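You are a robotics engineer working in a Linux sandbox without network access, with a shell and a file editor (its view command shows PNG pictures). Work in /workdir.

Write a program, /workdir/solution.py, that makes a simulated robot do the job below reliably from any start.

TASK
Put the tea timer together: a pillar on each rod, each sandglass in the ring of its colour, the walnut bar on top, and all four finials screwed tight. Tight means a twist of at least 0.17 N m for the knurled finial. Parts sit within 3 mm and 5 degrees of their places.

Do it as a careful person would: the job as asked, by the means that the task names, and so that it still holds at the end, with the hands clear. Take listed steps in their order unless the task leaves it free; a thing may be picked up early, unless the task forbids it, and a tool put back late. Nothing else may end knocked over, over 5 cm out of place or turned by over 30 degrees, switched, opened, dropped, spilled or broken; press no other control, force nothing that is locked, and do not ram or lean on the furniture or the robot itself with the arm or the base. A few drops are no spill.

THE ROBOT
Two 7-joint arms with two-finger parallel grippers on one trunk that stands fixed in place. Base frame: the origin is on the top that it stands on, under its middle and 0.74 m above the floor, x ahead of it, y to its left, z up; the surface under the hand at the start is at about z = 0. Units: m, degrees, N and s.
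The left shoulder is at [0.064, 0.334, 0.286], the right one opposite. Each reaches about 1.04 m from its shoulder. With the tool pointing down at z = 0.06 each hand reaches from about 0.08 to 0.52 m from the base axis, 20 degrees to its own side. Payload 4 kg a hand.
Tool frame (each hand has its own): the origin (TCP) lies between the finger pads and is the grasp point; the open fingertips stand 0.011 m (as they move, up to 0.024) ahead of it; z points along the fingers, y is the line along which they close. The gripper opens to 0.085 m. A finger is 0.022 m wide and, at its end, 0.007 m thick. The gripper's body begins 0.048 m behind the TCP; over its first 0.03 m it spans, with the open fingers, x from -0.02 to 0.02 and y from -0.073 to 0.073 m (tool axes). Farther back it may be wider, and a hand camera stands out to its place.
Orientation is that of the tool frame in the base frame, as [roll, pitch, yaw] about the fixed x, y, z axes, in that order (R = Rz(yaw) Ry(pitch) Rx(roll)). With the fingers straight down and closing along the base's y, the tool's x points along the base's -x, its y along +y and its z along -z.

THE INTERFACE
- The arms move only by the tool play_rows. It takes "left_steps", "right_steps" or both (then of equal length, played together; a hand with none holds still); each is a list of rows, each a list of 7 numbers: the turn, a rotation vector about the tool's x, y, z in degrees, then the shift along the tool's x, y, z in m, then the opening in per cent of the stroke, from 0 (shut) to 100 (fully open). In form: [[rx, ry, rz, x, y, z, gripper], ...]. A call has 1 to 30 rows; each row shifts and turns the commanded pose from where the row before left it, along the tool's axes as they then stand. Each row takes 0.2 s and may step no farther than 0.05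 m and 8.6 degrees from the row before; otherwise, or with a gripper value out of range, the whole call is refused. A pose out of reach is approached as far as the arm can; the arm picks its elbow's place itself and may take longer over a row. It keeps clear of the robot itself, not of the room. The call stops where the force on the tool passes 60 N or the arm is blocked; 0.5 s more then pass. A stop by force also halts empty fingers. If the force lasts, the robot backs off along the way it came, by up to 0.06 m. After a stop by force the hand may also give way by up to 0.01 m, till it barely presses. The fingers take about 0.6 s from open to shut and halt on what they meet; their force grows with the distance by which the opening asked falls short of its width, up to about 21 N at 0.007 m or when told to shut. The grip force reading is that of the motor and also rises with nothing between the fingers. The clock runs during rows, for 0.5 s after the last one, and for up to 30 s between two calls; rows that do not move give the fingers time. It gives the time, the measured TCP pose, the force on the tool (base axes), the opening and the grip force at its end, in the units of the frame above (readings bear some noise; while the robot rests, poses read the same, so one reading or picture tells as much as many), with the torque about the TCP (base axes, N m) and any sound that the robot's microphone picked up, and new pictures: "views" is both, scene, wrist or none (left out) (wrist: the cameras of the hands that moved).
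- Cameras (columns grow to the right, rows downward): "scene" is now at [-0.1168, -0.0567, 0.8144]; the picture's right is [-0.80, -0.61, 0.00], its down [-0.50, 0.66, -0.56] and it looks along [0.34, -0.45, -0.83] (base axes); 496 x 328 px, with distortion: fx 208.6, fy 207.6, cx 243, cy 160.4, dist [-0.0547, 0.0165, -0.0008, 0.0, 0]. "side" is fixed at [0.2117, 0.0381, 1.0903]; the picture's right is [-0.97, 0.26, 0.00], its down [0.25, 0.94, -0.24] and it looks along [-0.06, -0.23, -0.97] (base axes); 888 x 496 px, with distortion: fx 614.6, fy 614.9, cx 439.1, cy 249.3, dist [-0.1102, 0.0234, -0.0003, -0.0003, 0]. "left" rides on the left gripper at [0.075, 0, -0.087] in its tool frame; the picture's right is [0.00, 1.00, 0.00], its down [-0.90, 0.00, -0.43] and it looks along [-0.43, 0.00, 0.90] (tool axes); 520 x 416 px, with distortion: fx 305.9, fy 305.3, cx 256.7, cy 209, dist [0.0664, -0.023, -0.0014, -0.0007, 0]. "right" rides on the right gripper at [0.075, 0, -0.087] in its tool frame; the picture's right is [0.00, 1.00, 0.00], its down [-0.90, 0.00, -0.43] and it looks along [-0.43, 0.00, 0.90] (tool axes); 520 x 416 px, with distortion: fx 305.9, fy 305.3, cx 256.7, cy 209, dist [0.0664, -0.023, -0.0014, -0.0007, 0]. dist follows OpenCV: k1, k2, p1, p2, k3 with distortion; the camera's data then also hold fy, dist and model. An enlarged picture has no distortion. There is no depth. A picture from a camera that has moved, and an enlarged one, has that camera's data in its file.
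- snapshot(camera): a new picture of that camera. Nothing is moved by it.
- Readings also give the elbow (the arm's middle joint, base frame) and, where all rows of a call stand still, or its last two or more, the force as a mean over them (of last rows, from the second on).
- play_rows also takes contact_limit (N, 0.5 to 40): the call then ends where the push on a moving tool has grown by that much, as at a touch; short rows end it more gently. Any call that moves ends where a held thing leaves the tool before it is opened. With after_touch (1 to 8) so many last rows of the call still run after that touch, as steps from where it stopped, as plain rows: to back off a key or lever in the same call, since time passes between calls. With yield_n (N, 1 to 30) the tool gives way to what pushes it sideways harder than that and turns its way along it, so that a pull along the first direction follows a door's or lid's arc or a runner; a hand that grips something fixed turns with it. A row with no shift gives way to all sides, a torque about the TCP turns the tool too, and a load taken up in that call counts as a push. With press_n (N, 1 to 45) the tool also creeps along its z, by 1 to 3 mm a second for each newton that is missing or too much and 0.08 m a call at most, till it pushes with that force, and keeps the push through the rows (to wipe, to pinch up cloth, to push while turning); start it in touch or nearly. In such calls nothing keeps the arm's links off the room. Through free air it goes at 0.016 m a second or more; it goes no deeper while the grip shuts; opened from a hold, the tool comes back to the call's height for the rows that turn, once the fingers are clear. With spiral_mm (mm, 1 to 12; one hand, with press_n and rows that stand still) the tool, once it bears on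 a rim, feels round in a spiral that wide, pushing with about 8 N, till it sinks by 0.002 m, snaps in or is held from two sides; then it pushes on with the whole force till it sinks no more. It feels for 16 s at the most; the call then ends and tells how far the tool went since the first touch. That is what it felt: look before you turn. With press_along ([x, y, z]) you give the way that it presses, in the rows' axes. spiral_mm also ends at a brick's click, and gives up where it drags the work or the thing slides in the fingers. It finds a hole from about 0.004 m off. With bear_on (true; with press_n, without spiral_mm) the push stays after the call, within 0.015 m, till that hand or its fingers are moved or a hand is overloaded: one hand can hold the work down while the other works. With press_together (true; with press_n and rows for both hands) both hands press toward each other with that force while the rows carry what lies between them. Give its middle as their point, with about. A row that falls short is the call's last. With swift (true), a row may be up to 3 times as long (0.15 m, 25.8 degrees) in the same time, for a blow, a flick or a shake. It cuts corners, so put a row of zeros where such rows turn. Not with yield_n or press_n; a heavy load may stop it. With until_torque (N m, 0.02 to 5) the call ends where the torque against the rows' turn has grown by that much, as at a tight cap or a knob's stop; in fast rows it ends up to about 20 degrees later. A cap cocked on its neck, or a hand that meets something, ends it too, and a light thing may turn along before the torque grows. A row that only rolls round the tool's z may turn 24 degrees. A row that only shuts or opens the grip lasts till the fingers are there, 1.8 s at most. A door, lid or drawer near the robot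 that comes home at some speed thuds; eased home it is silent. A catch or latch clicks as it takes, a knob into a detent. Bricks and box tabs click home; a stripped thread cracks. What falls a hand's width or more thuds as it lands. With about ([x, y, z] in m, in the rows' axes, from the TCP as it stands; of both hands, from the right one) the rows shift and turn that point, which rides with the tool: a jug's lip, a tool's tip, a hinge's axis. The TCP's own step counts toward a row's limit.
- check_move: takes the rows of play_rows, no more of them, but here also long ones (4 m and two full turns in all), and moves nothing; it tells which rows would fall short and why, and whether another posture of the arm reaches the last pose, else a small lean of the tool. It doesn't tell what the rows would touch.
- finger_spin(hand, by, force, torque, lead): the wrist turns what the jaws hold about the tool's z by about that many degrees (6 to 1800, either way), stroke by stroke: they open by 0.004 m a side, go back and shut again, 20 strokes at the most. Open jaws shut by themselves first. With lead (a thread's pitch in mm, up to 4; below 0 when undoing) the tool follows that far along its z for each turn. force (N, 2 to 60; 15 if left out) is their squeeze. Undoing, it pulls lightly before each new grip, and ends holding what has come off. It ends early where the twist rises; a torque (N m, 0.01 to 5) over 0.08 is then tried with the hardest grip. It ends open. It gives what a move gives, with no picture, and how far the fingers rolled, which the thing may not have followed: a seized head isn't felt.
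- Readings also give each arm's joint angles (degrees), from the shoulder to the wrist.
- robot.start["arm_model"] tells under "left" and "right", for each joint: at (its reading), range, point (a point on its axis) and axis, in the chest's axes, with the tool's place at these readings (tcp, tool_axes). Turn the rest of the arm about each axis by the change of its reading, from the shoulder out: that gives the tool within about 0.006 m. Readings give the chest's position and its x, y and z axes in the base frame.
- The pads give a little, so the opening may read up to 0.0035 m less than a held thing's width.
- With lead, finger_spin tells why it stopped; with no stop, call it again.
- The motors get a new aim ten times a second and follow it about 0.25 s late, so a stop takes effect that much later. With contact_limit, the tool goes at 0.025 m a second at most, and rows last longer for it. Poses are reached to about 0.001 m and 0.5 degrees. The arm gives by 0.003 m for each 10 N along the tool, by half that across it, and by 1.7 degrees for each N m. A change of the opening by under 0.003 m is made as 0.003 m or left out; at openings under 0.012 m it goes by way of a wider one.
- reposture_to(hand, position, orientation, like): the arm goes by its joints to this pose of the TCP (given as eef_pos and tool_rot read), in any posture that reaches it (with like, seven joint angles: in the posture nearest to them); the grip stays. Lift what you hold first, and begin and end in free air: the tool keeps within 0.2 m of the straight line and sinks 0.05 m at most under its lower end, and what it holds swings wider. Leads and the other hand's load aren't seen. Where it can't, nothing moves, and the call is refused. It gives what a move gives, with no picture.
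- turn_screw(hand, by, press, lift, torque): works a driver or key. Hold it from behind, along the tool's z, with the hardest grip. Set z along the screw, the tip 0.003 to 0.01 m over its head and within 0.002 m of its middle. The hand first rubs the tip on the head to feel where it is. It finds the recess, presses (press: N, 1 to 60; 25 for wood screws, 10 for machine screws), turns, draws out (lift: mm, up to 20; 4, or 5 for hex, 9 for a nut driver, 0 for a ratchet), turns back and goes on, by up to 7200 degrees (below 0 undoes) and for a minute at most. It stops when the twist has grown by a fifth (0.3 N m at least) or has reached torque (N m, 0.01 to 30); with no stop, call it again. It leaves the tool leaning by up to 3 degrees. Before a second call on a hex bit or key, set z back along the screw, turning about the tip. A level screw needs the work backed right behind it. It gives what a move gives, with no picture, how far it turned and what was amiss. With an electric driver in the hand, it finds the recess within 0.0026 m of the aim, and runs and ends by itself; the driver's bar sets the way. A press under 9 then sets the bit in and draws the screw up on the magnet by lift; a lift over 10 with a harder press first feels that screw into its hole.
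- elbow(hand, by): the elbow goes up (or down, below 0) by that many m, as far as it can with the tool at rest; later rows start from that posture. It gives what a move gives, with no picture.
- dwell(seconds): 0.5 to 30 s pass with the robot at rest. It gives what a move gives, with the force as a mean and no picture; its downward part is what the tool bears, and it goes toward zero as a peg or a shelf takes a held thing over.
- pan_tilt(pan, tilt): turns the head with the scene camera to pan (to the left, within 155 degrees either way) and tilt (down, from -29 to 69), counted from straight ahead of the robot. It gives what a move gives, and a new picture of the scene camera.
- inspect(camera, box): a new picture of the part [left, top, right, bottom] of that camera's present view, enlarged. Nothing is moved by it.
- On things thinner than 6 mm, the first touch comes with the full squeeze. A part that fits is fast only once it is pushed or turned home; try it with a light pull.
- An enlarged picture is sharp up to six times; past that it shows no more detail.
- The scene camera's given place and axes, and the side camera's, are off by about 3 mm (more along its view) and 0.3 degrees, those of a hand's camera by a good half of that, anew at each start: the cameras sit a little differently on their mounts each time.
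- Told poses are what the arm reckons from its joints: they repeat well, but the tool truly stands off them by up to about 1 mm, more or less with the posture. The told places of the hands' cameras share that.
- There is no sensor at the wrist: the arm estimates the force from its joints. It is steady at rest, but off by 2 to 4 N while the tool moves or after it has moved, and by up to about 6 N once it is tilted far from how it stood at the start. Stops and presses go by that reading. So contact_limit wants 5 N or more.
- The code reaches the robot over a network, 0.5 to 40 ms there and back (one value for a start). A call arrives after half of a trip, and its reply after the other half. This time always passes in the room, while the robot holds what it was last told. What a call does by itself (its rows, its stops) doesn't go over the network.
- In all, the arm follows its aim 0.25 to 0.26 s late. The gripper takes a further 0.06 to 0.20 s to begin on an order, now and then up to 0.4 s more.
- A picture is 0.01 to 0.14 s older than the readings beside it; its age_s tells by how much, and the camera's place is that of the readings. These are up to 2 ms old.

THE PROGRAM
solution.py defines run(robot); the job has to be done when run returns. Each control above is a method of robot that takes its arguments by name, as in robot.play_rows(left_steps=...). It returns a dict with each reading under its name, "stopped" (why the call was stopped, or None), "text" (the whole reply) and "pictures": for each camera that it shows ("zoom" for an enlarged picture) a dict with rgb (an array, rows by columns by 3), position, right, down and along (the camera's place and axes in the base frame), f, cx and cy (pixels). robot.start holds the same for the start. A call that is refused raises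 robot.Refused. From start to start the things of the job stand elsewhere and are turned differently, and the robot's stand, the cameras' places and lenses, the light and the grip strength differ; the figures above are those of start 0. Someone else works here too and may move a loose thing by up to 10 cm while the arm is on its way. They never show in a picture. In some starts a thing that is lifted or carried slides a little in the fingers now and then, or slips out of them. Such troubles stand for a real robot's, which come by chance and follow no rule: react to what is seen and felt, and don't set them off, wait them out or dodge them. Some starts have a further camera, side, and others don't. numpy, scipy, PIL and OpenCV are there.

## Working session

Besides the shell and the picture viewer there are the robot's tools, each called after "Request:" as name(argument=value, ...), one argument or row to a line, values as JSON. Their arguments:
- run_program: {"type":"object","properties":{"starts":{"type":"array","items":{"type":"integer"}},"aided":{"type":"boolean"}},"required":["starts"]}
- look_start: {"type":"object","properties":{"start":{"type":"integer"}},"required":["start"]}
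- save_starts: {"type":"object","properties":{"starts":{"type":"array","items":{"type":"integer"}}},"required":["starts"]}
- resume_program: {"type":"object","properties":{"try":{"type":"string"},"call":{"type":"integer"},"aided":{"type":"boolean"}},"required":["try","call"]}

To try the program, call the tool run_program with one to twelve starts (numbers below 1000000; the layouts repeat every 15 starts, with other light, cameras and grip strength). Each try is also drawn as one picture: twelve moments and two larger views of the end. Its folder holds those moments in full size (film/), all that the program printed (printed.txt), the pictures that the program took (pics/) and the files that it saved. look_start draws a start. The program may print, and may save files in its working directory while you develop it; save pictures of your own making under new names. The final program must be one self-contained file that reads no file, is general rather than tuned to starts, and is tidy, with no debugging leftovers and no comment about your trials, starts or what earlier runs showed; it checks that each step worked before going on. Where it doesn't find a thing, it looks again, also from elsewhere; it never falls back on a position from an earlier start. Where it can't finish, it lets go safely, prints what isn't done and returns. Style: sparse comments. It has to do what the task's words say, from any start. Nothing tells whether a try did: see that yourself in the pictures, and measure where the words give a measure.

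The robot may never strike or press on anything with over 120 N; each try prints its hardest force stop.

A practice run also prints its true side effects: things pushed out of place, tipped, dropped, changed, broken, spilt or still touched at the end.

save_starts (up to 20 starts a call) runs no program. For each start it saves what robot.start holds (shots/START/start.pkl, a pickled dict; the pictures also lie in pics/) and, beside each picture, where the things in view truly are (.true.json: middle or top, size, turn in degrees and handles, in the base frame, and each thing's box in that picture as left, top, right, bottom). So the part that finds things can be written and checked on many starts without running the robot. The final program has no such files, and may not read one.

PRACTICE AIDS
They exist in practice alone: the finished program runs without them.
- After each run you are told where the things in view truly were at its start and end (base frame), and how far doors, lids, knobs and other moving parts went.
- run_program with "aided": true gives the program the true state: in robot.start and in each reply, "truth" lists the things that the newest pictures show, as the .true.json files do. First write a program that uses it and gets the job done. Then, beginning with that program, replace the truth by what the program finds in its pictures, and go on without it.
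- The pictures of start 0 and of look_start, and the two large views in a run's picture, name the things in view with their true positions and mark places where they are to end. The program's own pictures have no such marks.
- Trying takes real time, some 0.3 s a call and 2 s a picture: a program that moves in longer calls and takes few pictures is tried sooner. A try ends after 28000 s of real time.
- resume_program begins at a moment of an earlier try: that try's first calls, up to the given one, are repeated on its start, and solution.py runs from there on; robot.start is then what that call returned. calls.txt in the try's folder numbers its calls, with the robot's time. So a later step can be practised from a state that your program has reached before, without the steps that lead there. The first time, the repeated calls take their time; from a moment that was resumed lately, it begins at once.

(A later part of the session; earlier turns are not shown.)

```bash
cd /workdir && cat src/d_drive.py tail.py x3.py
```

```text
# ---------------------------------------------------------------- driving the robot

class Blocked(Trouble):
    """The arm cannot take the planned way."""


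class Driver:
    """Moves the arms and keeps track of what they were told and what they hold."""

    def __init__(self, robot, space):
        self.robot, self.space, self.reading = robot, space, robot.start
        self.aim = {arm: self.tool(arm) for arm in space.arms}
        self.opening = {arm: 100.0 for arm in space.arms}
        self.held, self.squeeze, self.mishap = {}, {}, None

    def call(self, control, **arguments):
        try:
            reply = getattr(self.robot, control)(**arguments)
        except self.robot.Refused as refusal:
            raise Blocked(f"{control} was refused: {refusal}") from None
        if "left_eef_pos" in reply:
            self.reading = reply
        return reply

    def tool(self, arm):
        rot = Rotation.from_euler("xyz", self.reading[arm.name + "_tool_rot"], degrees=True)
        return frame(self.reading[arm.name + "_eef_pos"], rot.as_matrix())

    def gap(self, arm):
        return self.reading[arm.name + "_finger_gap"]

    def hand(self, arm):
        balls = hand_balls(self.gap(arm))
        if arm in self.held:
            thing, grasp = self.held[arm]
            balls = np.concatenate([balls, moved_balls(grasp, load_balls(thing.kind))])
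        return balls

    def balls(self, arm):
        return np.concatenate(arm.body(arm.joints(self.reading), self.hand(arm)))

    def check_hold(self, arm):
        if arm in self.held:
            thing, grasp = self.held[arm]
            thing.pose = self.tool(arm) @ grasp
            if self.gap(arm) < 0.008 or "left the tool" in (self.reading["stopped"] or ""):
                del self.held[arm]
                self.lose(thing)
                raise Trouble(f"the {thing.name} slipped out of the fingers")

    def lose(self, thing):
        self.space.things.remove(thing)
        self.mishap = thing.middle * [1, 1, 0]

    def steps(self, arm, poses, pace):
        """Rows that lead through the poses, and the pose that each of them ends at."""
        rows, ends, at = [], [], self.aim[arm]
        for pose in poses:
            spin = Rotation.from_matrix(at[:3, :3].T @ pose[:3, :3]).as_rotvec()
            way = pose[:3, 3] - at[:3, 3]
            count = int(max(np.linalg.norm(way) / pace, np.linalg.norm(spin) / 0.1)) + 1
            for _ in range(count):
                step = np.r_[at[:3, :3].T @ way, spin] / count
                rows.append([*np.degrees(step[3:]).tolist(), *step[:3].tolist(), self.opening[arm]])
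                at = at @ nudge(step)
                ends.append(at)
        return rows, ends

    def can_follow(self, arm, poses):
        rows = self.steps(arm, poses, 0.045)[0][:30]
        return "short" not in self.call("check_move", **{arm.name + "_steps": rows})["text"]

    def follow(self, arm, poses, pace=0.025, touch=None):
        """Moves in straight lines through the poses; tells whether it got to the last unhindered."""
        rows, ends = self.steps(arm, poses, pace)
        options = {"contact_limit": touch} if touch else {}
        for first in range(0, len(rows), 30):
            reply = self.call("play_rows", **{arm.name + "_steps": rows[first:first + 30]}, **options)
            trail = np.array([self.aim[arm]] + ends[first:first + 30])
            self.aim[arm] = trail[-1]
            if reply["stopped"]:
                on_trail = "measured one" not in reply["stopped"]
                self.aim[arm] = nearest_on(trail, self.tool(arm)) if on_trail else self.tool(arm)
            self.check_hold(arm)
            if reply["stopped"]:
                return False
        return True

    def glide(self, arm, poses):
        """Moves gently through what should be free air."""
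        if not self.follow(arm, poses, 0.01, touch=12):
            self.space.refused.append((arm, poses[0]))
            raise Trouble(f"the {arm.name} hand met something on its way")

    def miss(self, arm, pose):
        return pose[:3, 3] - self.tool(arm)[:3, 3]

    def settle(self, arm, pose, within=0.0004):
        """Trims the aim until the tool stands at the pose; returns the trim."""
        for _ in range(3):
            miss = self.miss(arm, pose)
            if np.hypot(*miss[:2]) < within:
                break
            self.follow(arm, [shifted(self.aim[arm], 0.7 * np.clip(miss, -0.003, 0.003))])
        return self.aim[arm][:3, 3] - pose[:3, 3]

    def grip(self, arm, gap):
        self.opening[arm] = float(np.clip(100 * gap / STROKE, 0, 100))
        self.call("play_rows", **{arm.name + "_steps": [[0, 0, 0, 0, 0, 0, self.opening[arm]]]})

    def check_width(self, arm, kind, suspect=None):
        if abs(self.gap(arm) + 0.001 - WIDTH[kind]) > 0.004:
            raise Trouble(f"the fingers did not close on the {kind}", suspect)
        self.squeeze[arm] = self.reading[arm.name + "_gripper_force"]

    def release(self, arm, gap):
        self.held.pop(arm, None)
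        self.grip(arm, gap)

    def feel_in(self, arm):
        """Feels round for the hole under the held thing."""
        self.call("play_rows", **{arm.name + "_steps": [[0] * 7] * 3}, press_n=8, spiral_mm=3,
                  press_along=(-self.aim[arm][2, :3]).tolist())
        self.aim[arm] = self.tool(arm)
        self.check_hold(arm)

    def roll(self, arm, angle):
        """Rolls the hand about its own axis."""
        count = int(abs(angle) / 0.4) + 1
        row = [0, 0, np.degrees(angle) / count, 0, 0, 0, self.opening[arm]]
        if self.call("play_rows", **{arm.name + "_steps": [row] * count})["stopped"]:
            self.aim[arm] = self.tool(arm)
            raise Trouble(f"the {arm.name} hand could not turn")
        self.aim[arm] = self.aim[arm] @ frame(rot=turn(2, angle))

    def roll_back(self, arm, pose):
        """Rolls the open, upright hand anticlockwise to the pose."""
        self.roll(arm, 0.5 - (heading(pose) - heading(self.aim[arm]) + 0.5) % (2 * np.pi))
        self.follow(arm, [pose])

    def wind(self, arm, pose, angle, dip=0.0):
        """One quick clockwise stroke on a finial, with the fingers lower than the pose by dip."""
        self.roll_back(arm, pose)
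        if dip:
            self.follow(arm, [shifted(pose, -dip * UP)])
        self.grip(arm, 0)
        self.check_width(arm, "finial")
        self.roll(arm, angle)
        self.grip(arm, open_gap("finial"))
        if dip:
            self.follow(arm, [shifted(self.aim[arm], dip * UP)])

    def twist(self, arm, pose, angle, torque):
        """One clockwise stroke that feels the twist; tells whether it rose to the torque."""
        self.roll_back(arm, pose)
        reply = self.call("finger_spin", hand=arm.name, by=np.degrees(angle), torque=torque)
        self.aim[arm], self.opening[arm] = self.tool(arm), 100 * self.gap(arm) / STROKE
        return "torque" in (reply["stopped"] or "")

    def rise(self, arm):
        """Takes the hand and its load straight up out of the things."""
        balls = moved_balls(self.aim[arm], self.hand(arm))
        up = CARRY_LEVEL - lowest(balls)
        if up > 0.01:
            self.follow(arm, [shifted(self.aim[arm], up * UP)], touch=15)

    def repose(self, arm, q, pose=None):
        pose = arm.forward(q)[2] if pose is None else pose
        angles = Rotation.from_matrix(pose[:3, :3]).as_euler("xyz", degrees=True)
        reply = self.call("reposture_to", hand=arm.name, position=pose[:3, 3].tolist(),
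                          orientation=angles.tolist(), like=np.degrees(q * arm.signs).tolist())
        self.aim[arm] = self.tool(arm) if reply["stopped"] else pose
        self.check_hold(arm)
        if reply["stopped"]:
            self.space.refused.append((arm, pose))
            raise Trouble(reply["stopped"])

    def way_to(self, arm, q):
        space = self.space
        solids = space.solids([self.held[arm][0]] if arm in self.held else [])
        return space.route(arm, arm.joints(self.reading), q, self.hand(arm), solids, self.balls(space.other(arm)))

    def go(self, arm, path, pose=None):
        """Goes through the postures in legs short enough for the tool to keep near a straight line and a load to tip little."""
        postures = []
        for a, b in zip(path, path[1:]):
            tipping = np.linalg.norm(np.subtract(*arm.forward(np.array([a, b]))[2][:, 2, :3])) * (arm in self.held)
            postures += list(np.linspace(a, b, 2 + int(max(np.abs(b - a)[:6].max(), 3 * tipping)))[1:])
        for q in postures[:-1]:
            self.repose(arm, q)
        self.repose(arm, postures[-1], pose)

    def park(self, arm, avoid, spare):
        avoid = np.concatenate([avoid, self.balls(self.space.other(arm))])
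        for q in self.space.parkings(arm, arm.joints(self.reading), self.hand(arm), avoid, spare):
            path = self.way_to(arm, q)
            if path:
                self.go(arm, path)
                return True
        return False

    def bulk(self, arm, postures):
        return np.concatenate(arm.body(np.array(postures), self.hand(arm)), -2).reshape(-1, 4)

    def make_room(self, arm, poses, anyway=False):
        """Has the other arm make way if it stands near the way through these poses."""
        other, stations = self.space.other(arm), arm.solve(poses)[0]
        avoid, spare = self.bulk(arm, stations), self.bulk(arm, sweep([arm.joints(self.reading), *stations])[::3])
        if anyway or ball_distance(self.balls(other)[2:], spare) < ARM_GAP + 0.025:
            if not self.park(other, avoid, spare):
                self.park(arm, other.column, other.column + [0.15, 0, 0.1, 0.3])
                self.park(other, avoid, spare)

    def travel(self, arm, poses):
        """Goes through the free air to the first pose, with room for the rest."""
        q = arm.solve(poses[0])[0]
        for anyway in (False, True):
            self.make_room(arm, poses, anyway)
            path = self.way_to(arm, q)
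            if path:
                return self.go(arm, path, poses[0])
        raise Blocked(f"the {arm.name} arm has no clear way")


def nearest_on(trail, pose):
    """The pose on a trail of poses that lies nearest to the given one."""
    starts, ways = trail[:-1, :3, 3], np.diff(trail[:, :3, 3], axis=0)
    shares = np.clip(((pose[:3, 3] - starts) * ways).sum(1) / np.maximum((ways ** 2).sum(1), 1e-12), 0, 1)
    points = starts + shares[:, None] * ways
    k = np.linalg.norm(points - pose[:3, 3], axis=1).argmin()
    return frame(points[k], trail[k + int(shares[k] > 0.5), :3, :3])


# ================================================================ DEV TAIL
import pickle, time, traceback, functools
np.set_printoptions(precision=4, suppress=True, linewidth=200)
LOG = open('log.txt', 'w'); SHOTS = []; DEV = dict(n=0, depth=0, tag='', truth=None, job=None, events=[])
def log(*a): print('  ' * DEV['depth'] + ' '.join(str(x) for x in a), file=LOG, flush=True)
def event(*a): DEV['events'].append(f"{DEV['n']}:" + ' '.join(str(x) for x in a)); log('EVENT', *a)
def brief(x):
    if isinstance(x, Thing): return f"<{x.name} {x.at.round(4)} tilt {np.degrees(np.arccos(np.clip(x.pose[2,2],-1,1))):.1f} yaw {np.degrees(heading(x.pose)):.1f} sc {x.score:.2f}/{x.seen:.2f}>"
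    if isinstance(x, Arm): return x.name
    if isinstance(x, Transfer): return f"plan({x.arm.name},cost {x.cost:.1f},lean {np.degrees(np.arccos(-x.pick.poses[-1][2,2].clip(-1,1))):.0f})"
    if isinstance(x, Stop): return f"stop({x.poses[-1][:3,3].round(3)},cost {x.cost:.1f})"
    if isinstance(x, Slot): return f"slot({x.kind},{x.seat[0]})"
    if isinstance(x, View): return f"view{getattr(x,'no','')}"
    if isinstance(x, np.ndarray): return str(x[..., :3, 3].reshape(-1, 3)[-1].round(4)) if x.shape[-2:] == (4, 4) else str(x.round(4)) if x.size < 8 else '[..]'
    if isinstance(x, (list, tuple)): return '(' + ', '.join(map(brief, x[:6])) + ')'
    if isinstance(x, float): return f'{x:.4f}'
    return '' if callable(x) else str(x)
def traced(owner, name, opening=True, show=lambda r: True):
    f = owner[name] if isinstance(owner, dict) else getattr(owner, name)
    def g(*a, **k):
        args = ', '.join(brief(x) for x in a[0 if isinstance(owner, dict) else 1:]); t0 = time.process_time()
        if opening: log(f'> {name}({args})')
        DEV['depth'] += 1; old = DEV['tag']; DEV['tag'] = name
        try: r = f(*a, **k)
        except Trouble as e:
            DEV['depth'] -= 1; log(f'< {name} raised {e!r}')
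            if not getattr(e, 'told', 0): e.told = 1; event(type(e).__name__, str(e)[:110])
            raise
        finally: DEV['tag'] = old
        DEV['depth'] -= 1; dt = time.process_time() - t0
        if (r is not None or not opening) and show(r): log(f"< {name}{'' if opening else '('+args+')'} = {brief(r)}" + (f' [{dt:.1f}s]' if dt > 1 else ''))
        return r
    if isinstance(owner, dict): owner[name] = g
    else: setattr(owner, name, g)
_call = Driver.call
def call(s, control, **a):
    try: r = _call(s, control, **a)
    except Blocked as e: log('REFUSED', control, a if control != 'play_rows' else '', e); raise
    DEV['n'] += 1
    h = 'left' if ('left_steps' in a or a.get('hand') == 'left') else 'right'
    ex = [l for l in r['text'].split('\n') if not l.startswith(('time_s', 'left_', 'right_', 'chest', 'head', 'left joints', 'right joints'))]
    if 'left_eef_pos' in r:
        log(DEV['n'], control, h[0], r['time_s'], r[h + '_eef_pos'], r[h + '_tool_rot'], 'F', r[h + '_ft_force'], 'T', r[h + '_torque'][2], 'gap', r[h + '_finger_gap'], 'gf', r[h + '_gripper_force'], {k: round(float(v), 2) for k, v in a.items() if k in ('contact_limit', 'by', 'torque', 'spiral_mm')} or '', ex or '', r[h + '_joint angles'] if control in ('reposture_to', 'finger_spin') else '')
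        if 'spiral_mm' in a: event('spiral')
    elif control == 'check_move' and 'short' in r['text']: log(DEV['n'], control, ex)
    if r.get('truth') is not None: DEV['truth'] = r['truth']
    return r
Driver.call = call
_view = Eyes.view
def view(s, camera, picture):
    v = _view(s, camera, picture); v.no = len(SHOTS); d = s.drive
    ok, jpg = cv2.imencode('.jpg', np.ascontiguousarray(picture['rgb'][..., ::-1]), [cv2.IMWRITE_JPEG_QUALITY, 94, cv2.IMWRITE_JPEG_SAMPLING_FACTOR, cv2.IMWRITE_JPEG_SAMPLING_FACTOR_444])
    SHOTS.append(dict(n=DEV['n'], tag=DEV['tag'], camera=camera, png=jpg, pic={k: x for k, x in picture.items() if k != 'rgb'}, balls=v.balls, solids=v.solids, gain=np.median(s.gains[camera], 0), correction=s.corrections[camera].copy(), truth=DEV['truth'],
        things=[(t.kind, t.pose.copy(), t.colour) for t in s.space.things], held={a.name: (t.kind, t.colour, g) for a, (t, g) in d.held.items()}, tools={a.name: d.tool(a) for a in s.space.arms}))
    log(f"view{v.no} call {DEV['n']} {camera}"); return v
Eyes.view = view
_track = Eyes.track
def track(s, v, t):
    before = t.pose; f = refit(v, t, s.space.solids([t]), 0.004); r = _track(s, v, t); d = t.at - before[:3, 3]
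    log(f"track {t.name} {r} sc {f.score:.2f}/{f.seen:.2f} at {t.at.round(4)} d {(d*1e3).round(1)} tilt {np.degrees(np.arccos(t.pose[2,2].clip(-1,1))):.1f}" + (f" yaw {np.degrees(heading(t.pose)):.2f}" if t.kind in ('base', 'bar', 'holder') else ''))
    if np.linalg.norm(d) > 0.015: event('moved', t.name, before[:3, 3].round(3), d.round(3))
    return r
Eyes.track = track
_gauge = Eyes.gauge
def gauge(s, arm, v):
    t, g0 = s.drive.held[arm]; r = _gauge(s, arm, v); g = s.drive.held[arm][1]; f = rated(v, t, s.space.solids([t]))
    d = (g - g0)[:3, 3] * 1e3; rot = np.degrees(Rotation.from_matrix(g[:3, :3] @ g0[:3, :3].T).as_rotvec())
    log(f"gauge {t.name} {r} sc {f.score:.2f}/{f.seen:.2f} foot {(g[:3,3]*1e3).round(1)} d {d.round(1)} rot {rot.round(1)}")
    if np.linalg.norm(d) > 2.5 or np.abs(rot).max() > 3 or not r: event('gauge', t.name, r, d.round(1), rot.round(0))
    return r
Eyes.gauge = gauge
_cal = Eyes.calibrate
def calibrate(s, arm, base):
    _cal(s, arm, base); c = s.corrections[arm.name]; log('correction', arm.name, (c[:3, 3] * 1e3).round(2), np.degrees(Rotation.from_matrix(c[:3, :3]).as_rotvec()).round(2), brief(base))
Eyes.calibrate = calibrate
_take_in = Eyes.take_in
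def take_in(s, v):
    old = list(s.space.things); t0 = time.process_time(); _take_in(s, v)
    for t in s.space.things:
        if t not in old: log('NEW', brief(t))
    log('missing', s.missing(), 'clutter', s.space.clutter.n, f'[{time.process_time()-t0:.1f}s]')
Eyes.take_in = take_in
_lower = Job.lower
def lower(s, arm, seat):
    r = _lower(s, arm, seat); log('lowered', r, (s.drive.miss(arm, seat) * -1e3).round(1))
    if r > SEATED: event('jam', s.drive.held[arm][0].name, round(-s.drive.miss(arm, seat)[2] * 1e3, 1))
    return r
Job.lower = lower
def true_yaw(d, arm):
    if DEV['truth'] is None: return ''
    T = _call(d, 'snapshot', camera=arm.name).get('truth') or []; DEV['n'] += 1; p = d.tool(arm)[:3, 3]
    return [(t['yaw'], t['centre'][2]) for t in T if 'finial' in t['name'] and np.hypot(*(p - t['centre'])[:2]) < 0.02] + [t['yaw'] for t in T if 'timer base' in t['name']]
_twist, _wind = Driver.twist, Driver.wind
def twist(s, arm, pose, angle, torque):
    a = true_yaw(s, arm); r = _twist(s, arm, pose, angle, torque); log('TWIST', arm.name, torque, r, round(s.reading['fingers rolled']), a, true_yaw(s, arm)); DEV['tw'] = DEV.get('tw', '') + (f'{torque} ' if r else '.'); return r
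def wind(s, arm, pose, angle, dip=0.0):
    _wind(s, arm, pose, angle, dip)
    if dip: log('PRESSED', true_yaw(s, arm))
Driver.twist, Driver.wind = twist, wind
for n in ('choose', 'take', 'put', 'insert', 'confirm', 'screw', 'doubt', 'sight_base', 'recover', 'let_go', 'approach', 'shove'): traced(Job, n)
for n in ('search', 'look_at', 'calibrate', 'rummage'): traced(Eyes, n)
_unearth, _piece = unearth, Eyes.piece_together
def unearth(*a):
    DEV['un'] = _unearth(*a); return DEV['un']
def piece_together(s, views, thing, near):
    t0 = time.process_time(); n = len(s.space.things); DEV['un'] = []; _piece(s, views, thing, near)
    r = s.space.things[-1] if len(s.space.things) > n else max(DEV['un'], key=lambda t: t.score, default=None)
    log('UNEARTH', thing.name, [v.no for v in views], near.round(3), 'YES' if len(s.space.things) > n else 'no', r and f"sc {r.score:.2f} tilt {np.degrees(np.arccos(r.pose[2,2].clip(-1,1))):.0f}", true_near(r.middle if r else near, thing.kind))
Eyes.piece_together = piece_together
def true_near(p, kind):
    T = [t for t in DEV['truth'] or [] if {'glass': 'sandglass', 'bar': 'top bar', 'pillar': 'brass pillar'}.get(kind, kind) in t['name']]
    t = min(T, key=lambda t: np.linalg.norm(p - t['centre']), default=None)
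    return t and f"true {t['centre']} tilt {t['tilt']} yaw {t['yaw']} err {((p - t['centre']) * 1e3).round(0)}"

for n in ('park',): traced(Driver, n)
traced(Driver, 'way_to', False, lambda r: r is None or len(r) > 2)
_recover, _choose = Job.recover, Job.choose
def recover(s, t):
    DEV['rec'] = DEV.get('rec', 0) + 1
    if DEV['rec'] > MAX_REC or s.drive.reading['time_s'] > 3600: raise KeyError('DEV GUARD ' + str(t))
    _recover(s, t)
def choose(s, loose, slots):
    DEV['ch'] = DEV.get('ch', 0) + 1
    if DEV['ch'] > MAX_CH: raise KeyError('DEV GUARD too many choices')
    return _choose(s, loose, slots)
Job.recover, Job.choose, MAX_REC, MAX_CH = recover, choose, 8, 36
_run = run
def run(robot):
    if NO_SIDE: robot.start['pictures'].pop('side', None)
    try: _run(robot)
    except Exception: log(traceback.format_exc()); print(traceback.format_exc()[-700:])
    finally:
        pickle.dump(SHOTS, open('shots.pkl', 'wb')); print('calls', DEV['n'], 'cpu', round(time.process_time()), DEV.get('tw', '')); print('; '.join(DEV['events'])[:700])
NO_SIDE = False

# ---- DEV: deliberate drops, to practise finding and picking up fallen parts
DROP_KINDS, STOP_AFTER, MAX_REC = dict(pillar=1, glass=1, finial=1, bar=0), 9, 9
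_bring, _advance = Job.bring, Job.advance
def bring(s, arm, slot, spot):
    d, t = s.drive, s.drive.held[arm][0]
    if 'rng' not in DEV:
        rng = DEV['rng'] = np.random.default_rng(int(d.robot.start['pictures']['scene']['rgb'].sum()))
        DEV['due'] = {k: [int(x) for x in rng.permutation(dict(pillar=4, glass=3, bar=1, finial=max(STOP_AFTER - 8, 1))[k])[:n]] for k, n in DROP_KINDS.items()}
    rng, nth = DEV['rng'], sum(x.done for x in s.slots if x.kind == t.kind)
    if slot and nth in DEV['due'][t.kind]:
        DEV['due'][t.kind].remove(nth); u = np.clip(rng.uniform(-0.15, 1.1), 0, 1)
        stop = s.space.places(arm, t, d.held[arm][1], s.goal(slot))[0]; d.make_room(arm, stop.poses)
        path = d.way_to(arm, arm.solve(stop.poses[0])[0]); Q = sweep(path); k = int(u * (len(Q) - 1))
        if k: d.go(arm, [Q[0]] + [q for q in path[1:-1] if np.abs(Q[:k] - q).sum(1).min() < 1e-9] + [Q[k]])
        way = (arm.forward(Q[min(k + 6, len(Q) - 1)])[2] - arm.forward(Q[k])[2])[:3, 3] * [1, 1, 0] * (k > 0); way = unit(way) * min(np.linalg.norm(way), .06)
        d.opening[arm] = 100 * (WIDTH[t.kind] + 0.008) / STROKE; g = d.held.pop(arm)
        d.follow(arm, [shifted(d.aim[arm], way)]); d.held[arm] = g; d.grip(arm, 0); event('INJECT', t.name, round(u, 2), d.tool(arm)[:3, 3].round(2)); d.check_hold(arm)
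    return _bring(s, arm, slot, spot)
def advance(s):
    return sum(x.done for x in s.slots) < STOP_AFTER and _advance(s)
Job.bring, Job.advance = bring, advance
```

```bash
cd /workdir && cat src/g_job.py
```

```text
# ---------------------------------------------------------------- the job

@dataclass(eq=False)
class Slot:
    """A part's place on the base, and how far above it the part first meets its rod or ring."""
    kind: str
    colour: str
    seat: tuple
    mouth: float
    thing: Thing | None = None
    done: bool = False

    @property
    def name(self):
        return Thing(self.kind, None, self.colour).name


def tool_for(kind, pose, grasp, near):
    """Of the tool poses that go with a thing's pose and a grasp, the nearest to the given one."""
    tools = Space.spins(kind, pose) @ inverse(grasp)
    return tools[np.abs(tools - near).sum((1, 2)).argmin()]


class Job:
    def __init__(self, robot):
        self.space = Space([Arm(name, robot.start) for name in ("left", "right")], robot.start)
        self.drive = Driver(robot, self.space)
        self.eyes = Eyes(self.drive)
        self.base = None
        self.slots = [Slot("pillar", "", (x, 0, SLAB[2]), ROD_TIP - SLAB[2]) for x in RODS]
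        self.slots += [Slot("glass", hue, (x, 0, SLAB[2] - SEAT_DEPTH), SEAT_DEPTH) for hue, x in RINGS.items()]
        self.slots += [Slot("bar", "", (0, 0, BAR_SEAT), ROD_TIP - BAR_SEAT)]
        self.slots += [Slot("finial", "", (x, 0, THREAD_START), ROD_TIP - THREAD_START) for x in RODS]

    def assemble(self):
        self.eyes.search()
        if not self.eyes.known("base"):
            raise Trouble("the base was not found")
        self.base = self.eyes.known("base")[0]
        for arm in self.space.arms:
            with suppress(Blocked):
                self.eyes.calibrate(arm, self.base)
        trouble, setbacks = None, 0
        for _ in range(90):
            try:
                if trouble:
                    self.recover(trouble)
                    trouble = None
                if not self.advance():
                    return
            except Trouble as error:
                trouble, setbacks = error, setbacks + 1
                if setbacks > 20:
                    raise

    def advance(self):
        """Does the next step; tells whether there was one."""
        self.adopt()
        pending = [slot for slot in self.slots if not slot.done]
        slots = [slot for slot in pending if slot.kind == pending[0].kind]
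        if not slots:
            return False
        for slot in slots:
            if slot.thing:
                self.screw(slot)
                return True
        if len(self.loose(slots[0].kind)) < len(slots):
            self.eyes.search()
            if self.adopt():
                return True
        if slots[0].kind == "bar":
            self.check_glasses()
        loose = self.loose(slots[0].kind)
        if not loose:
            raise Trouble(f"no {slots[0].name} was found")
        fallen = [thing for thing in loose if not thing.upright][:1]
        choice = self.choose(fallen or loose, slots)
        if not choice:
            self.shove((fallen or loose)[0])
            choice = fallen and self.choose(loose, slots)
        if not choice:
            raise Trouble(f"no way was found to bring a {loose[0].name} to its place")
        thing, plan, slot, spot = choice
        if self.take(thing, plan):
            self.put(plan.arm, slot, spot)
            self.space.refused.clear()
        return True

    def loose(self, kind):
        return [thing for thing in self.eyes.known(kind) if thing.support is not self.base]

    def seat(self, slot, thing):
        thing.pose, thing.support = self.goal(slot), self.base
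        slot.thing, slot.done = thing, slot.kind != "finial"

    def adopt(self):
        """Counts loose parts that are seen in their places as put there; tells whether there were any."""
        pairs = [(slot, thing) for slot in self.slots if not slot.thing for thing in self.loose(slot.kind)
                 if thing.colour == slot.colour and thing.upright and np.linalg.norm(thing.at - self.goal(slot)[:3, 3]) < 0.003]
        for pair in pairs:
            self.seat(*pair)
        self.base.colour = "" if self.loose("bar") or not self.eyes.known("bar") else "walnut"
        return bool(pairs)

    def goal(self, slot):
        return self.base.pose @ frame(slot.seat)

    def choose(self, loose, slots):
        """The part to move next and the way to do it, with its slot or else a spot to take it from again; or None."""
        plans = {}
        for thing in loose:
            fitting = [slot for slot in slots if slot.colour == thing.colour]
            ways = self.space.transfers(thing, [self.goal(slot) for slot in fitting])
            plans.update({(thing, slot): way for slot, way in zip(fitting, ways)})
        costs = np.array([[getattr(plans.get((thing, slot), Transfer), "cost", 50) for slot in slots] for thing in loose])
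        pairs = [(loose[i], slots[j]) for i, j in zip(*linear_sum_assignment(costs))]
        options = [(plans[pair].cost, pair[0], plans[pair], pair[1], None) for pair in pairs if plans.get(pair)]
        limit = min([option[0] for option in options], default=np.inf) - 2
        for thing, slot in plans if limit > 2 else []:
            if (thing, slot) in pairs or thing.colour:
                options += self.relays(thing, self.goal(slot), limit)
        return min(options, key=lambda option: option[0])[1:] if options else None

    def relays(self, thing, goal, limit):
        """The ways to bring a thing to a bare spot from which it can go to the goal, or where it is more upright."""
        spots = self.eyes.ground.clearings(self.space, thing, (thing.at + goal[:3, 3]) / 2, 20)
        options = []
        for spot, first in zip(spots, self.space.transfers(thing, spots, limit)):
            if first and first.cost < limit:
                second = self.space.transfers(replace(thing, pose=spot), [goal], limit - first.cost)[0]
                onward = second.cost if second else 12 if spot[2, 2] > thing.pose[2, 2] + 0.3 else 30
                if first.cost + onward < limit and (second or not thing.upright):
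                    limit = first.cost + onward
                    options.append((limit + 2, thing, first, None, spot))
        return options

    def shove(self, thing):
        """Pushes a fallen part that is too hemmed in to be gripped to where it has room, if there is a way."""
        drive, pose, options = self.drive, thing.pose, []
        would_topple = thing.upright and thing.kind in ("pillar", "glass")
        for arm, stop, way in [] if would_topple else list(self.space.shoves(thing)):
            thing.pose = shifted(pose, way)
            if self.eyes.ground.holds(thing, 0.04):
                regrip = self.space.transfers(thing, [thing.pose], 20)[0]
                options.append((stop.cost + (regrip.cost if regrip else 20), arm, stop, way))
        thing.pose = pose
        if options:
            _, arm, stop, way = min(options, key=lambda option: option[0])
            drive.grip(arm, 0)
            self.approach(arm, stop)
            drive.glide(arm, stop.poses[1:3])
            drive.follow(arm, stop.poses[3:], 0.005, touch=9)
            drive.follow(arm, [shifted(drive.aim[arm], -0.005 * unit(way))])
            thing.pose = shifted(pose, way)
            raise Trouble(f"the {thing.name} lay too hemmed in to be gripped", thing)

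    def approach(self, arm, stop):
        """Goes to the top of a stop's way; a way that the arm cannot take is not planned again."""
        try:
            self.drive.travel(arm, stop.poses)
            if not self.drive.can_follow(arm, stop.poses[1:]):
                raise Blocked(f"the {arm.name} arm cannot go down there")
        except Blocked:
            self.space.refused.append((arm, stop.poses[0]))
            raise

    def take(self, thing, plan):
        """Picks the thing up; tells whether it was where the plan had it."""
        drive, eyes, arm, poses = self.drive, self.eyes, plan.arm, plan.pick.poses
        drive.grip(arm, open_gap(thing.kind))
        self.approach(arm, plan.pick)
        view = eyes.snapshot(arm.name)
        eyes.review(view)
        if not eyes.track(view, thing):
            self.space.refused.append((arm, poses[0]))
            self.doubt(thing, view)
            return False
        tool = tool_for(thing.kind, thing.pose, plan.grasp, poses[-1])
        if strayed(tool, poses[-1], 0.004):
            return False
        drive.glide(arm, shifted(poses[1:-1], tool[:3, 3] - poses[-1, :3, 3]))
        is_there = eyes.track(eyes.snapshot(arm.name), thing)
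        closer = tool_for(thing.kind, thing.pose, plan.grasp, tool)
        if not is_there or strayed(closer, tool, 0.003):
            if not is_there:
                self.space.refused.append((arm, poses[0]))
            drive.follow(arm, poses[-2::-1])
            return False
        for _ in range(2):
            if drive.follow(arm, [closer], 0.005, touch=8):
                break
        if np.linalg.norm(drive.miss(arm, closer)) > 0.003:
            self.space.refused.append((arm, poses[0]))
            raise Trouble(f"something was in the way to the {thing.name}", thing)
        drive.settle(arm, closer, 0.0006)
        drive.grip(arm, 0)
        drive.check_width(arm, thing.kind, thing)
        grasp = inverse(drive.tool(arm)) @ closer @ plan.grasp
        grasp[1, 3], thing.support = 0.0, None
        drive.held[arm] = thing, grasp
        if not drive.follow(arm, shifted(poses[-2::-1], closer[:3, 3] - poses[-1, :3, 3])):
            raise Trouble(f"the {thing.name} would not come up")
        if not eyes.gauge(arm, eyes.snapshot(arm.name)):
            raise Trouble(f"the {thing.name} does not sit in the fingers as it should", thing)
        return True

    def doubt(self, thing, view):
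        """Looks for a thing from elsewhere; one that is not there is struck off and searched for."""
        other = self.eyes.look_at(thing.middle, [view.eye])
        if not (other and self.eyes.track(other, thing)):
            self.drive.lose(thing)
            self.eyes.search()

    def sight_base(self, arm):
        """Measures the base from the hand, stepping aside if the load hides it."""
        drive, eyes, here = self.drive, self.eyes, self.drive.aim[arm]
        if drive.held[arm][0].kind != "bar" and eyes.track(eyes.snapshot(arm.name), self.base):
            return
        asides = shifted(here, np.outer([-0.09, 0.09], here[:3, 1]))
        costs = self.space.pose_cost(arm, asides[:, None], drive.gap(arm), self.space.solids([drive.held[arm][0]]))
        for aside in asides[np.argsort(costs)[:np.isfinite(costs).sum()]]:
            drive.travel(arm, np.array([aside, here]))
            is_seen = eyes.track(eyes.snapshot(arm.name), self.base)
            drive.follow(arm, [here])
            if is_seen:
                return
        raise Trouble("the base is not where it was")

    def bring(self, arm, slot, spot):
        """Carries the held thing over its slot or spot; returns the way down and a function for the tool's last pose."""
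        drive, thing = self.drive, self.drive.held[arm][0]

        def goal():
            return self.goal(slot) if slot else spot

        def end():
            return tool_for(thing.kind, goal(), drive.held[arm][1], stop.poses[-1])

        for _ in range(4):
            for stop in self.space.places(arm, thing, drive.held[arm][1], goal())[:1]:
                with suppress(Blocked):
                    self.approach(arm, stop)
                    if slot:
                        self.sight_base(arm)
                    self.eyes.gauge(arm, self.eyes.snapshot(arm.name))
                    if not strayed(end(), stop.poses[-1], 0.006):
                        return stop.poses, end
        raise Trouble(f"the {thing.name} could not be brought over its place")

    def put(self, arm, slot, spot=None):
        """Sets the held thing into its slot, or else down on the spot."""
        drive, thing = self.drive, self.drive.held[arm][0]
        poses, end = self.bring(arm, slot, spot)
        self.insert(arm, end, slot.mouth if slot else 0.0)
        drive.release(arm, open_gap(thing.kind))
        if slot:
            self.seat(slot, thing)
        else:
            thing.pose = spot
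        drive.follow(arm, shifted(poses[-2::-1], -drive.miss(arm, poses[-1]) * [1, 1, 0]))
        view = self.eyes.snapshot(arm.name)
        if slot:
            self.confirm([slot], view)
        elif not self.eyes.track(view, thing):
            self.doubt(thing, view)

    def insert(self, arm, end, mouth):
        """Lowers the held thing until it rests with the tool at end(), measuring anew before each attempt."""
        drive, eyes, thing = self.drive, self.eyes, self.drive.held[arm][0]
        for attempt in range(4):
            over = shifted(end(), (mouth + 0.005) * UP)
            drive.glide(arm, [over])
            view = eyes.snapshot(arm.name)
            eyes.gauge(arm, view)
            if mouth and thing.kind != "bar":
                eyes.track(view, self.base)
            if strayed(shifted(end(), (mouth + 0.005) * UP), over, 0.006):
                continue
            seat = end()
            drive.glide(arm, [shifted(seat, (mouth + 0.003) * UP)])
            trim = drive.settle(arm, shifted(seat, (mouth + 0.003) * UP)) * [1, 1, 0]
            if self.lower(arm, shifted(seat, trim)) < (SEATED if mouth else 0.004 * (1 + attempt)):
                return
            if attempt and mouth:
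                drive.feel_in(arm)
                if self.lower(arm, shifted(seat, -drive.miss(arm, seat) * [1, 1, 0])) < SEATED:
                    return
        raise Trouble(f"the {thing.name} would not go into its place", thing)

    def lower(self, arm, seat):
        """Goes down by touch; returns how far above the seat it ended."""
        left = np.inf
        for _ in range(3):
            self.drive.follow(arm, [shifted(seat, -0.005 * UP)], 0.003, touch=6)
            before, left = left, -self.drive.miss(arm, seat)[2]
            if left < SEATED or before - left < 0.001:
                break
        return left

    def confirm(self, slots, view=None):
        """Checks in pictures that the parts are in their places; those that are not are struck off."""
        eyes, tried = self.eyes, []
        while slots and len(tried) < 3:
            view = view or eyes.look_at(np.mean([slot.thing.middle for slot in slots], 0), tried)
            if not view:
                break
            eyes.track(view, self.base)
            slots, tried, view = [slot for slot in slots if not eyes.shows(view, slot.thing)], tried + [view.eye], None
        for slot in slots:
            self.drive.lose(slot.thing)
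            slot.thing, slot.done = None, False
        if slots:
            raise Trouble(f"the {slots[0].name} is not in its place")

    def check_glasses(self):
        """The sandglasses can be knocked over until the bar is on."""
        if not self.base.colour:
            self.confirm([slot for slot in self.slots if slot.kind == "glass" and slot.done])

    def screw(self, slot):
        """Runs a finial down its rod, one stroke of the wrist at a time, and tightens it."""
        drive, finial = self.drive, slot.thing
        arm, stop, stroke = min(((arm, *self.space.wrenches(arm, finial)) for arm in self.space.arms),
                                key=lambda option: option[1].cost + np.linalg.norm(drive.miss(option[0], option[1].poses[0])))
        if not np.isfinite(stop.cost):
            raise Trouble("no hand can turn the finial")
        drive.grip(arm, open_gap("finial"))
        planned = finial.at
        self.approach(arm, stop)
        if not self.eyes.track(self.eyes.snapshot(arm.name), self.base):
            raise Trouble("the base is not where it was")
        if np.linalg.norm(finial.at - planned) > 0.004:
            return
        pose = shifted(stop.poses[-1], finial.at - planned)
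        drive.glide(arm, [pose])
        drive.settle(arm, pose)
        pose = shifted(drive.aim[arm], (FINIAL_SEAT - finial.at[2]) * UP)
        while (thread := finial.at[2] - FINIAL_SEAT) > 0.0001:
            drive.wind(arm, shifted(pose, thread * UP), stroke)
            finial.pose = shifted(finial.pose, -min(PITCH * stroke / (2 * np.pi), thread) * UP)
        self.tighten(arm, pose, stroke)
        drive.follow(arm, [shifted(drive.aim[arm], 0.05 * UP)])
        slot.done = True

    def tighten(self, arm, pose, stroke):
        """Twists until the torque is felt, then as far as the pads hold. Weak ones bite better with their tips on the bar."""
        drive = self.drive
        for torque in TORQUES:
            is_tight = any(drive.twist(arm, pose, stroke, torque) for _ in range(int(7 / stroke) + 1))
            for _ in range(1 if is_tight else 2):
                drive.wind(arm, pose, stroke, 0.0035 * (not is_tight or drive.squeeze.get(arm, 0) < 33))
            if is_tight:
                return
        raise Trouble("a finial does not get tight")

    def let_go(self):
        """Sets down whatever is held and takes the hands up out of the things."""
        drive = self.drive
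        for arm in self.space.arms:
            if arm not in drive.held and drive.opening[arm] == 0:
                drive.grip(arm, drive.gap(arm) + 0.012)
            drive.rise(arm)
        for arm, (thing, _) in list(drive.held.items()):
            for spot in self.eyes.ground.clearings(self.space, thing, thing.at, 8):
                if arm in drive.held:
                    with suppress(Trouble):
                        self.put(arm, None, spot)

    def recover(self, trouble):
        self.let_go()
        if trouble.suspect in self.space.things and not self.drive.held:
            self.drive.lose(trouble.suspect)
        if self.drive.mishap is not None or not isinstance(trouble, Blocked):
            self.eyes.search()
            self.adopt()
            self.check_glasses()

    def undone(self):
        return [slot.name for slot in self.slots if not slot.done]


def run(robot):
    job = Job(robot)
    try:
        job.assemble()
    except Trouble as trouble:
        print("Stopped:", trouble)
    finally:
        with suppress(Trouble):
            job.let_go()
    print("Not done: " + ", ".join(job.undone()) if job.undone() else "The tea timer is put together.")
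```

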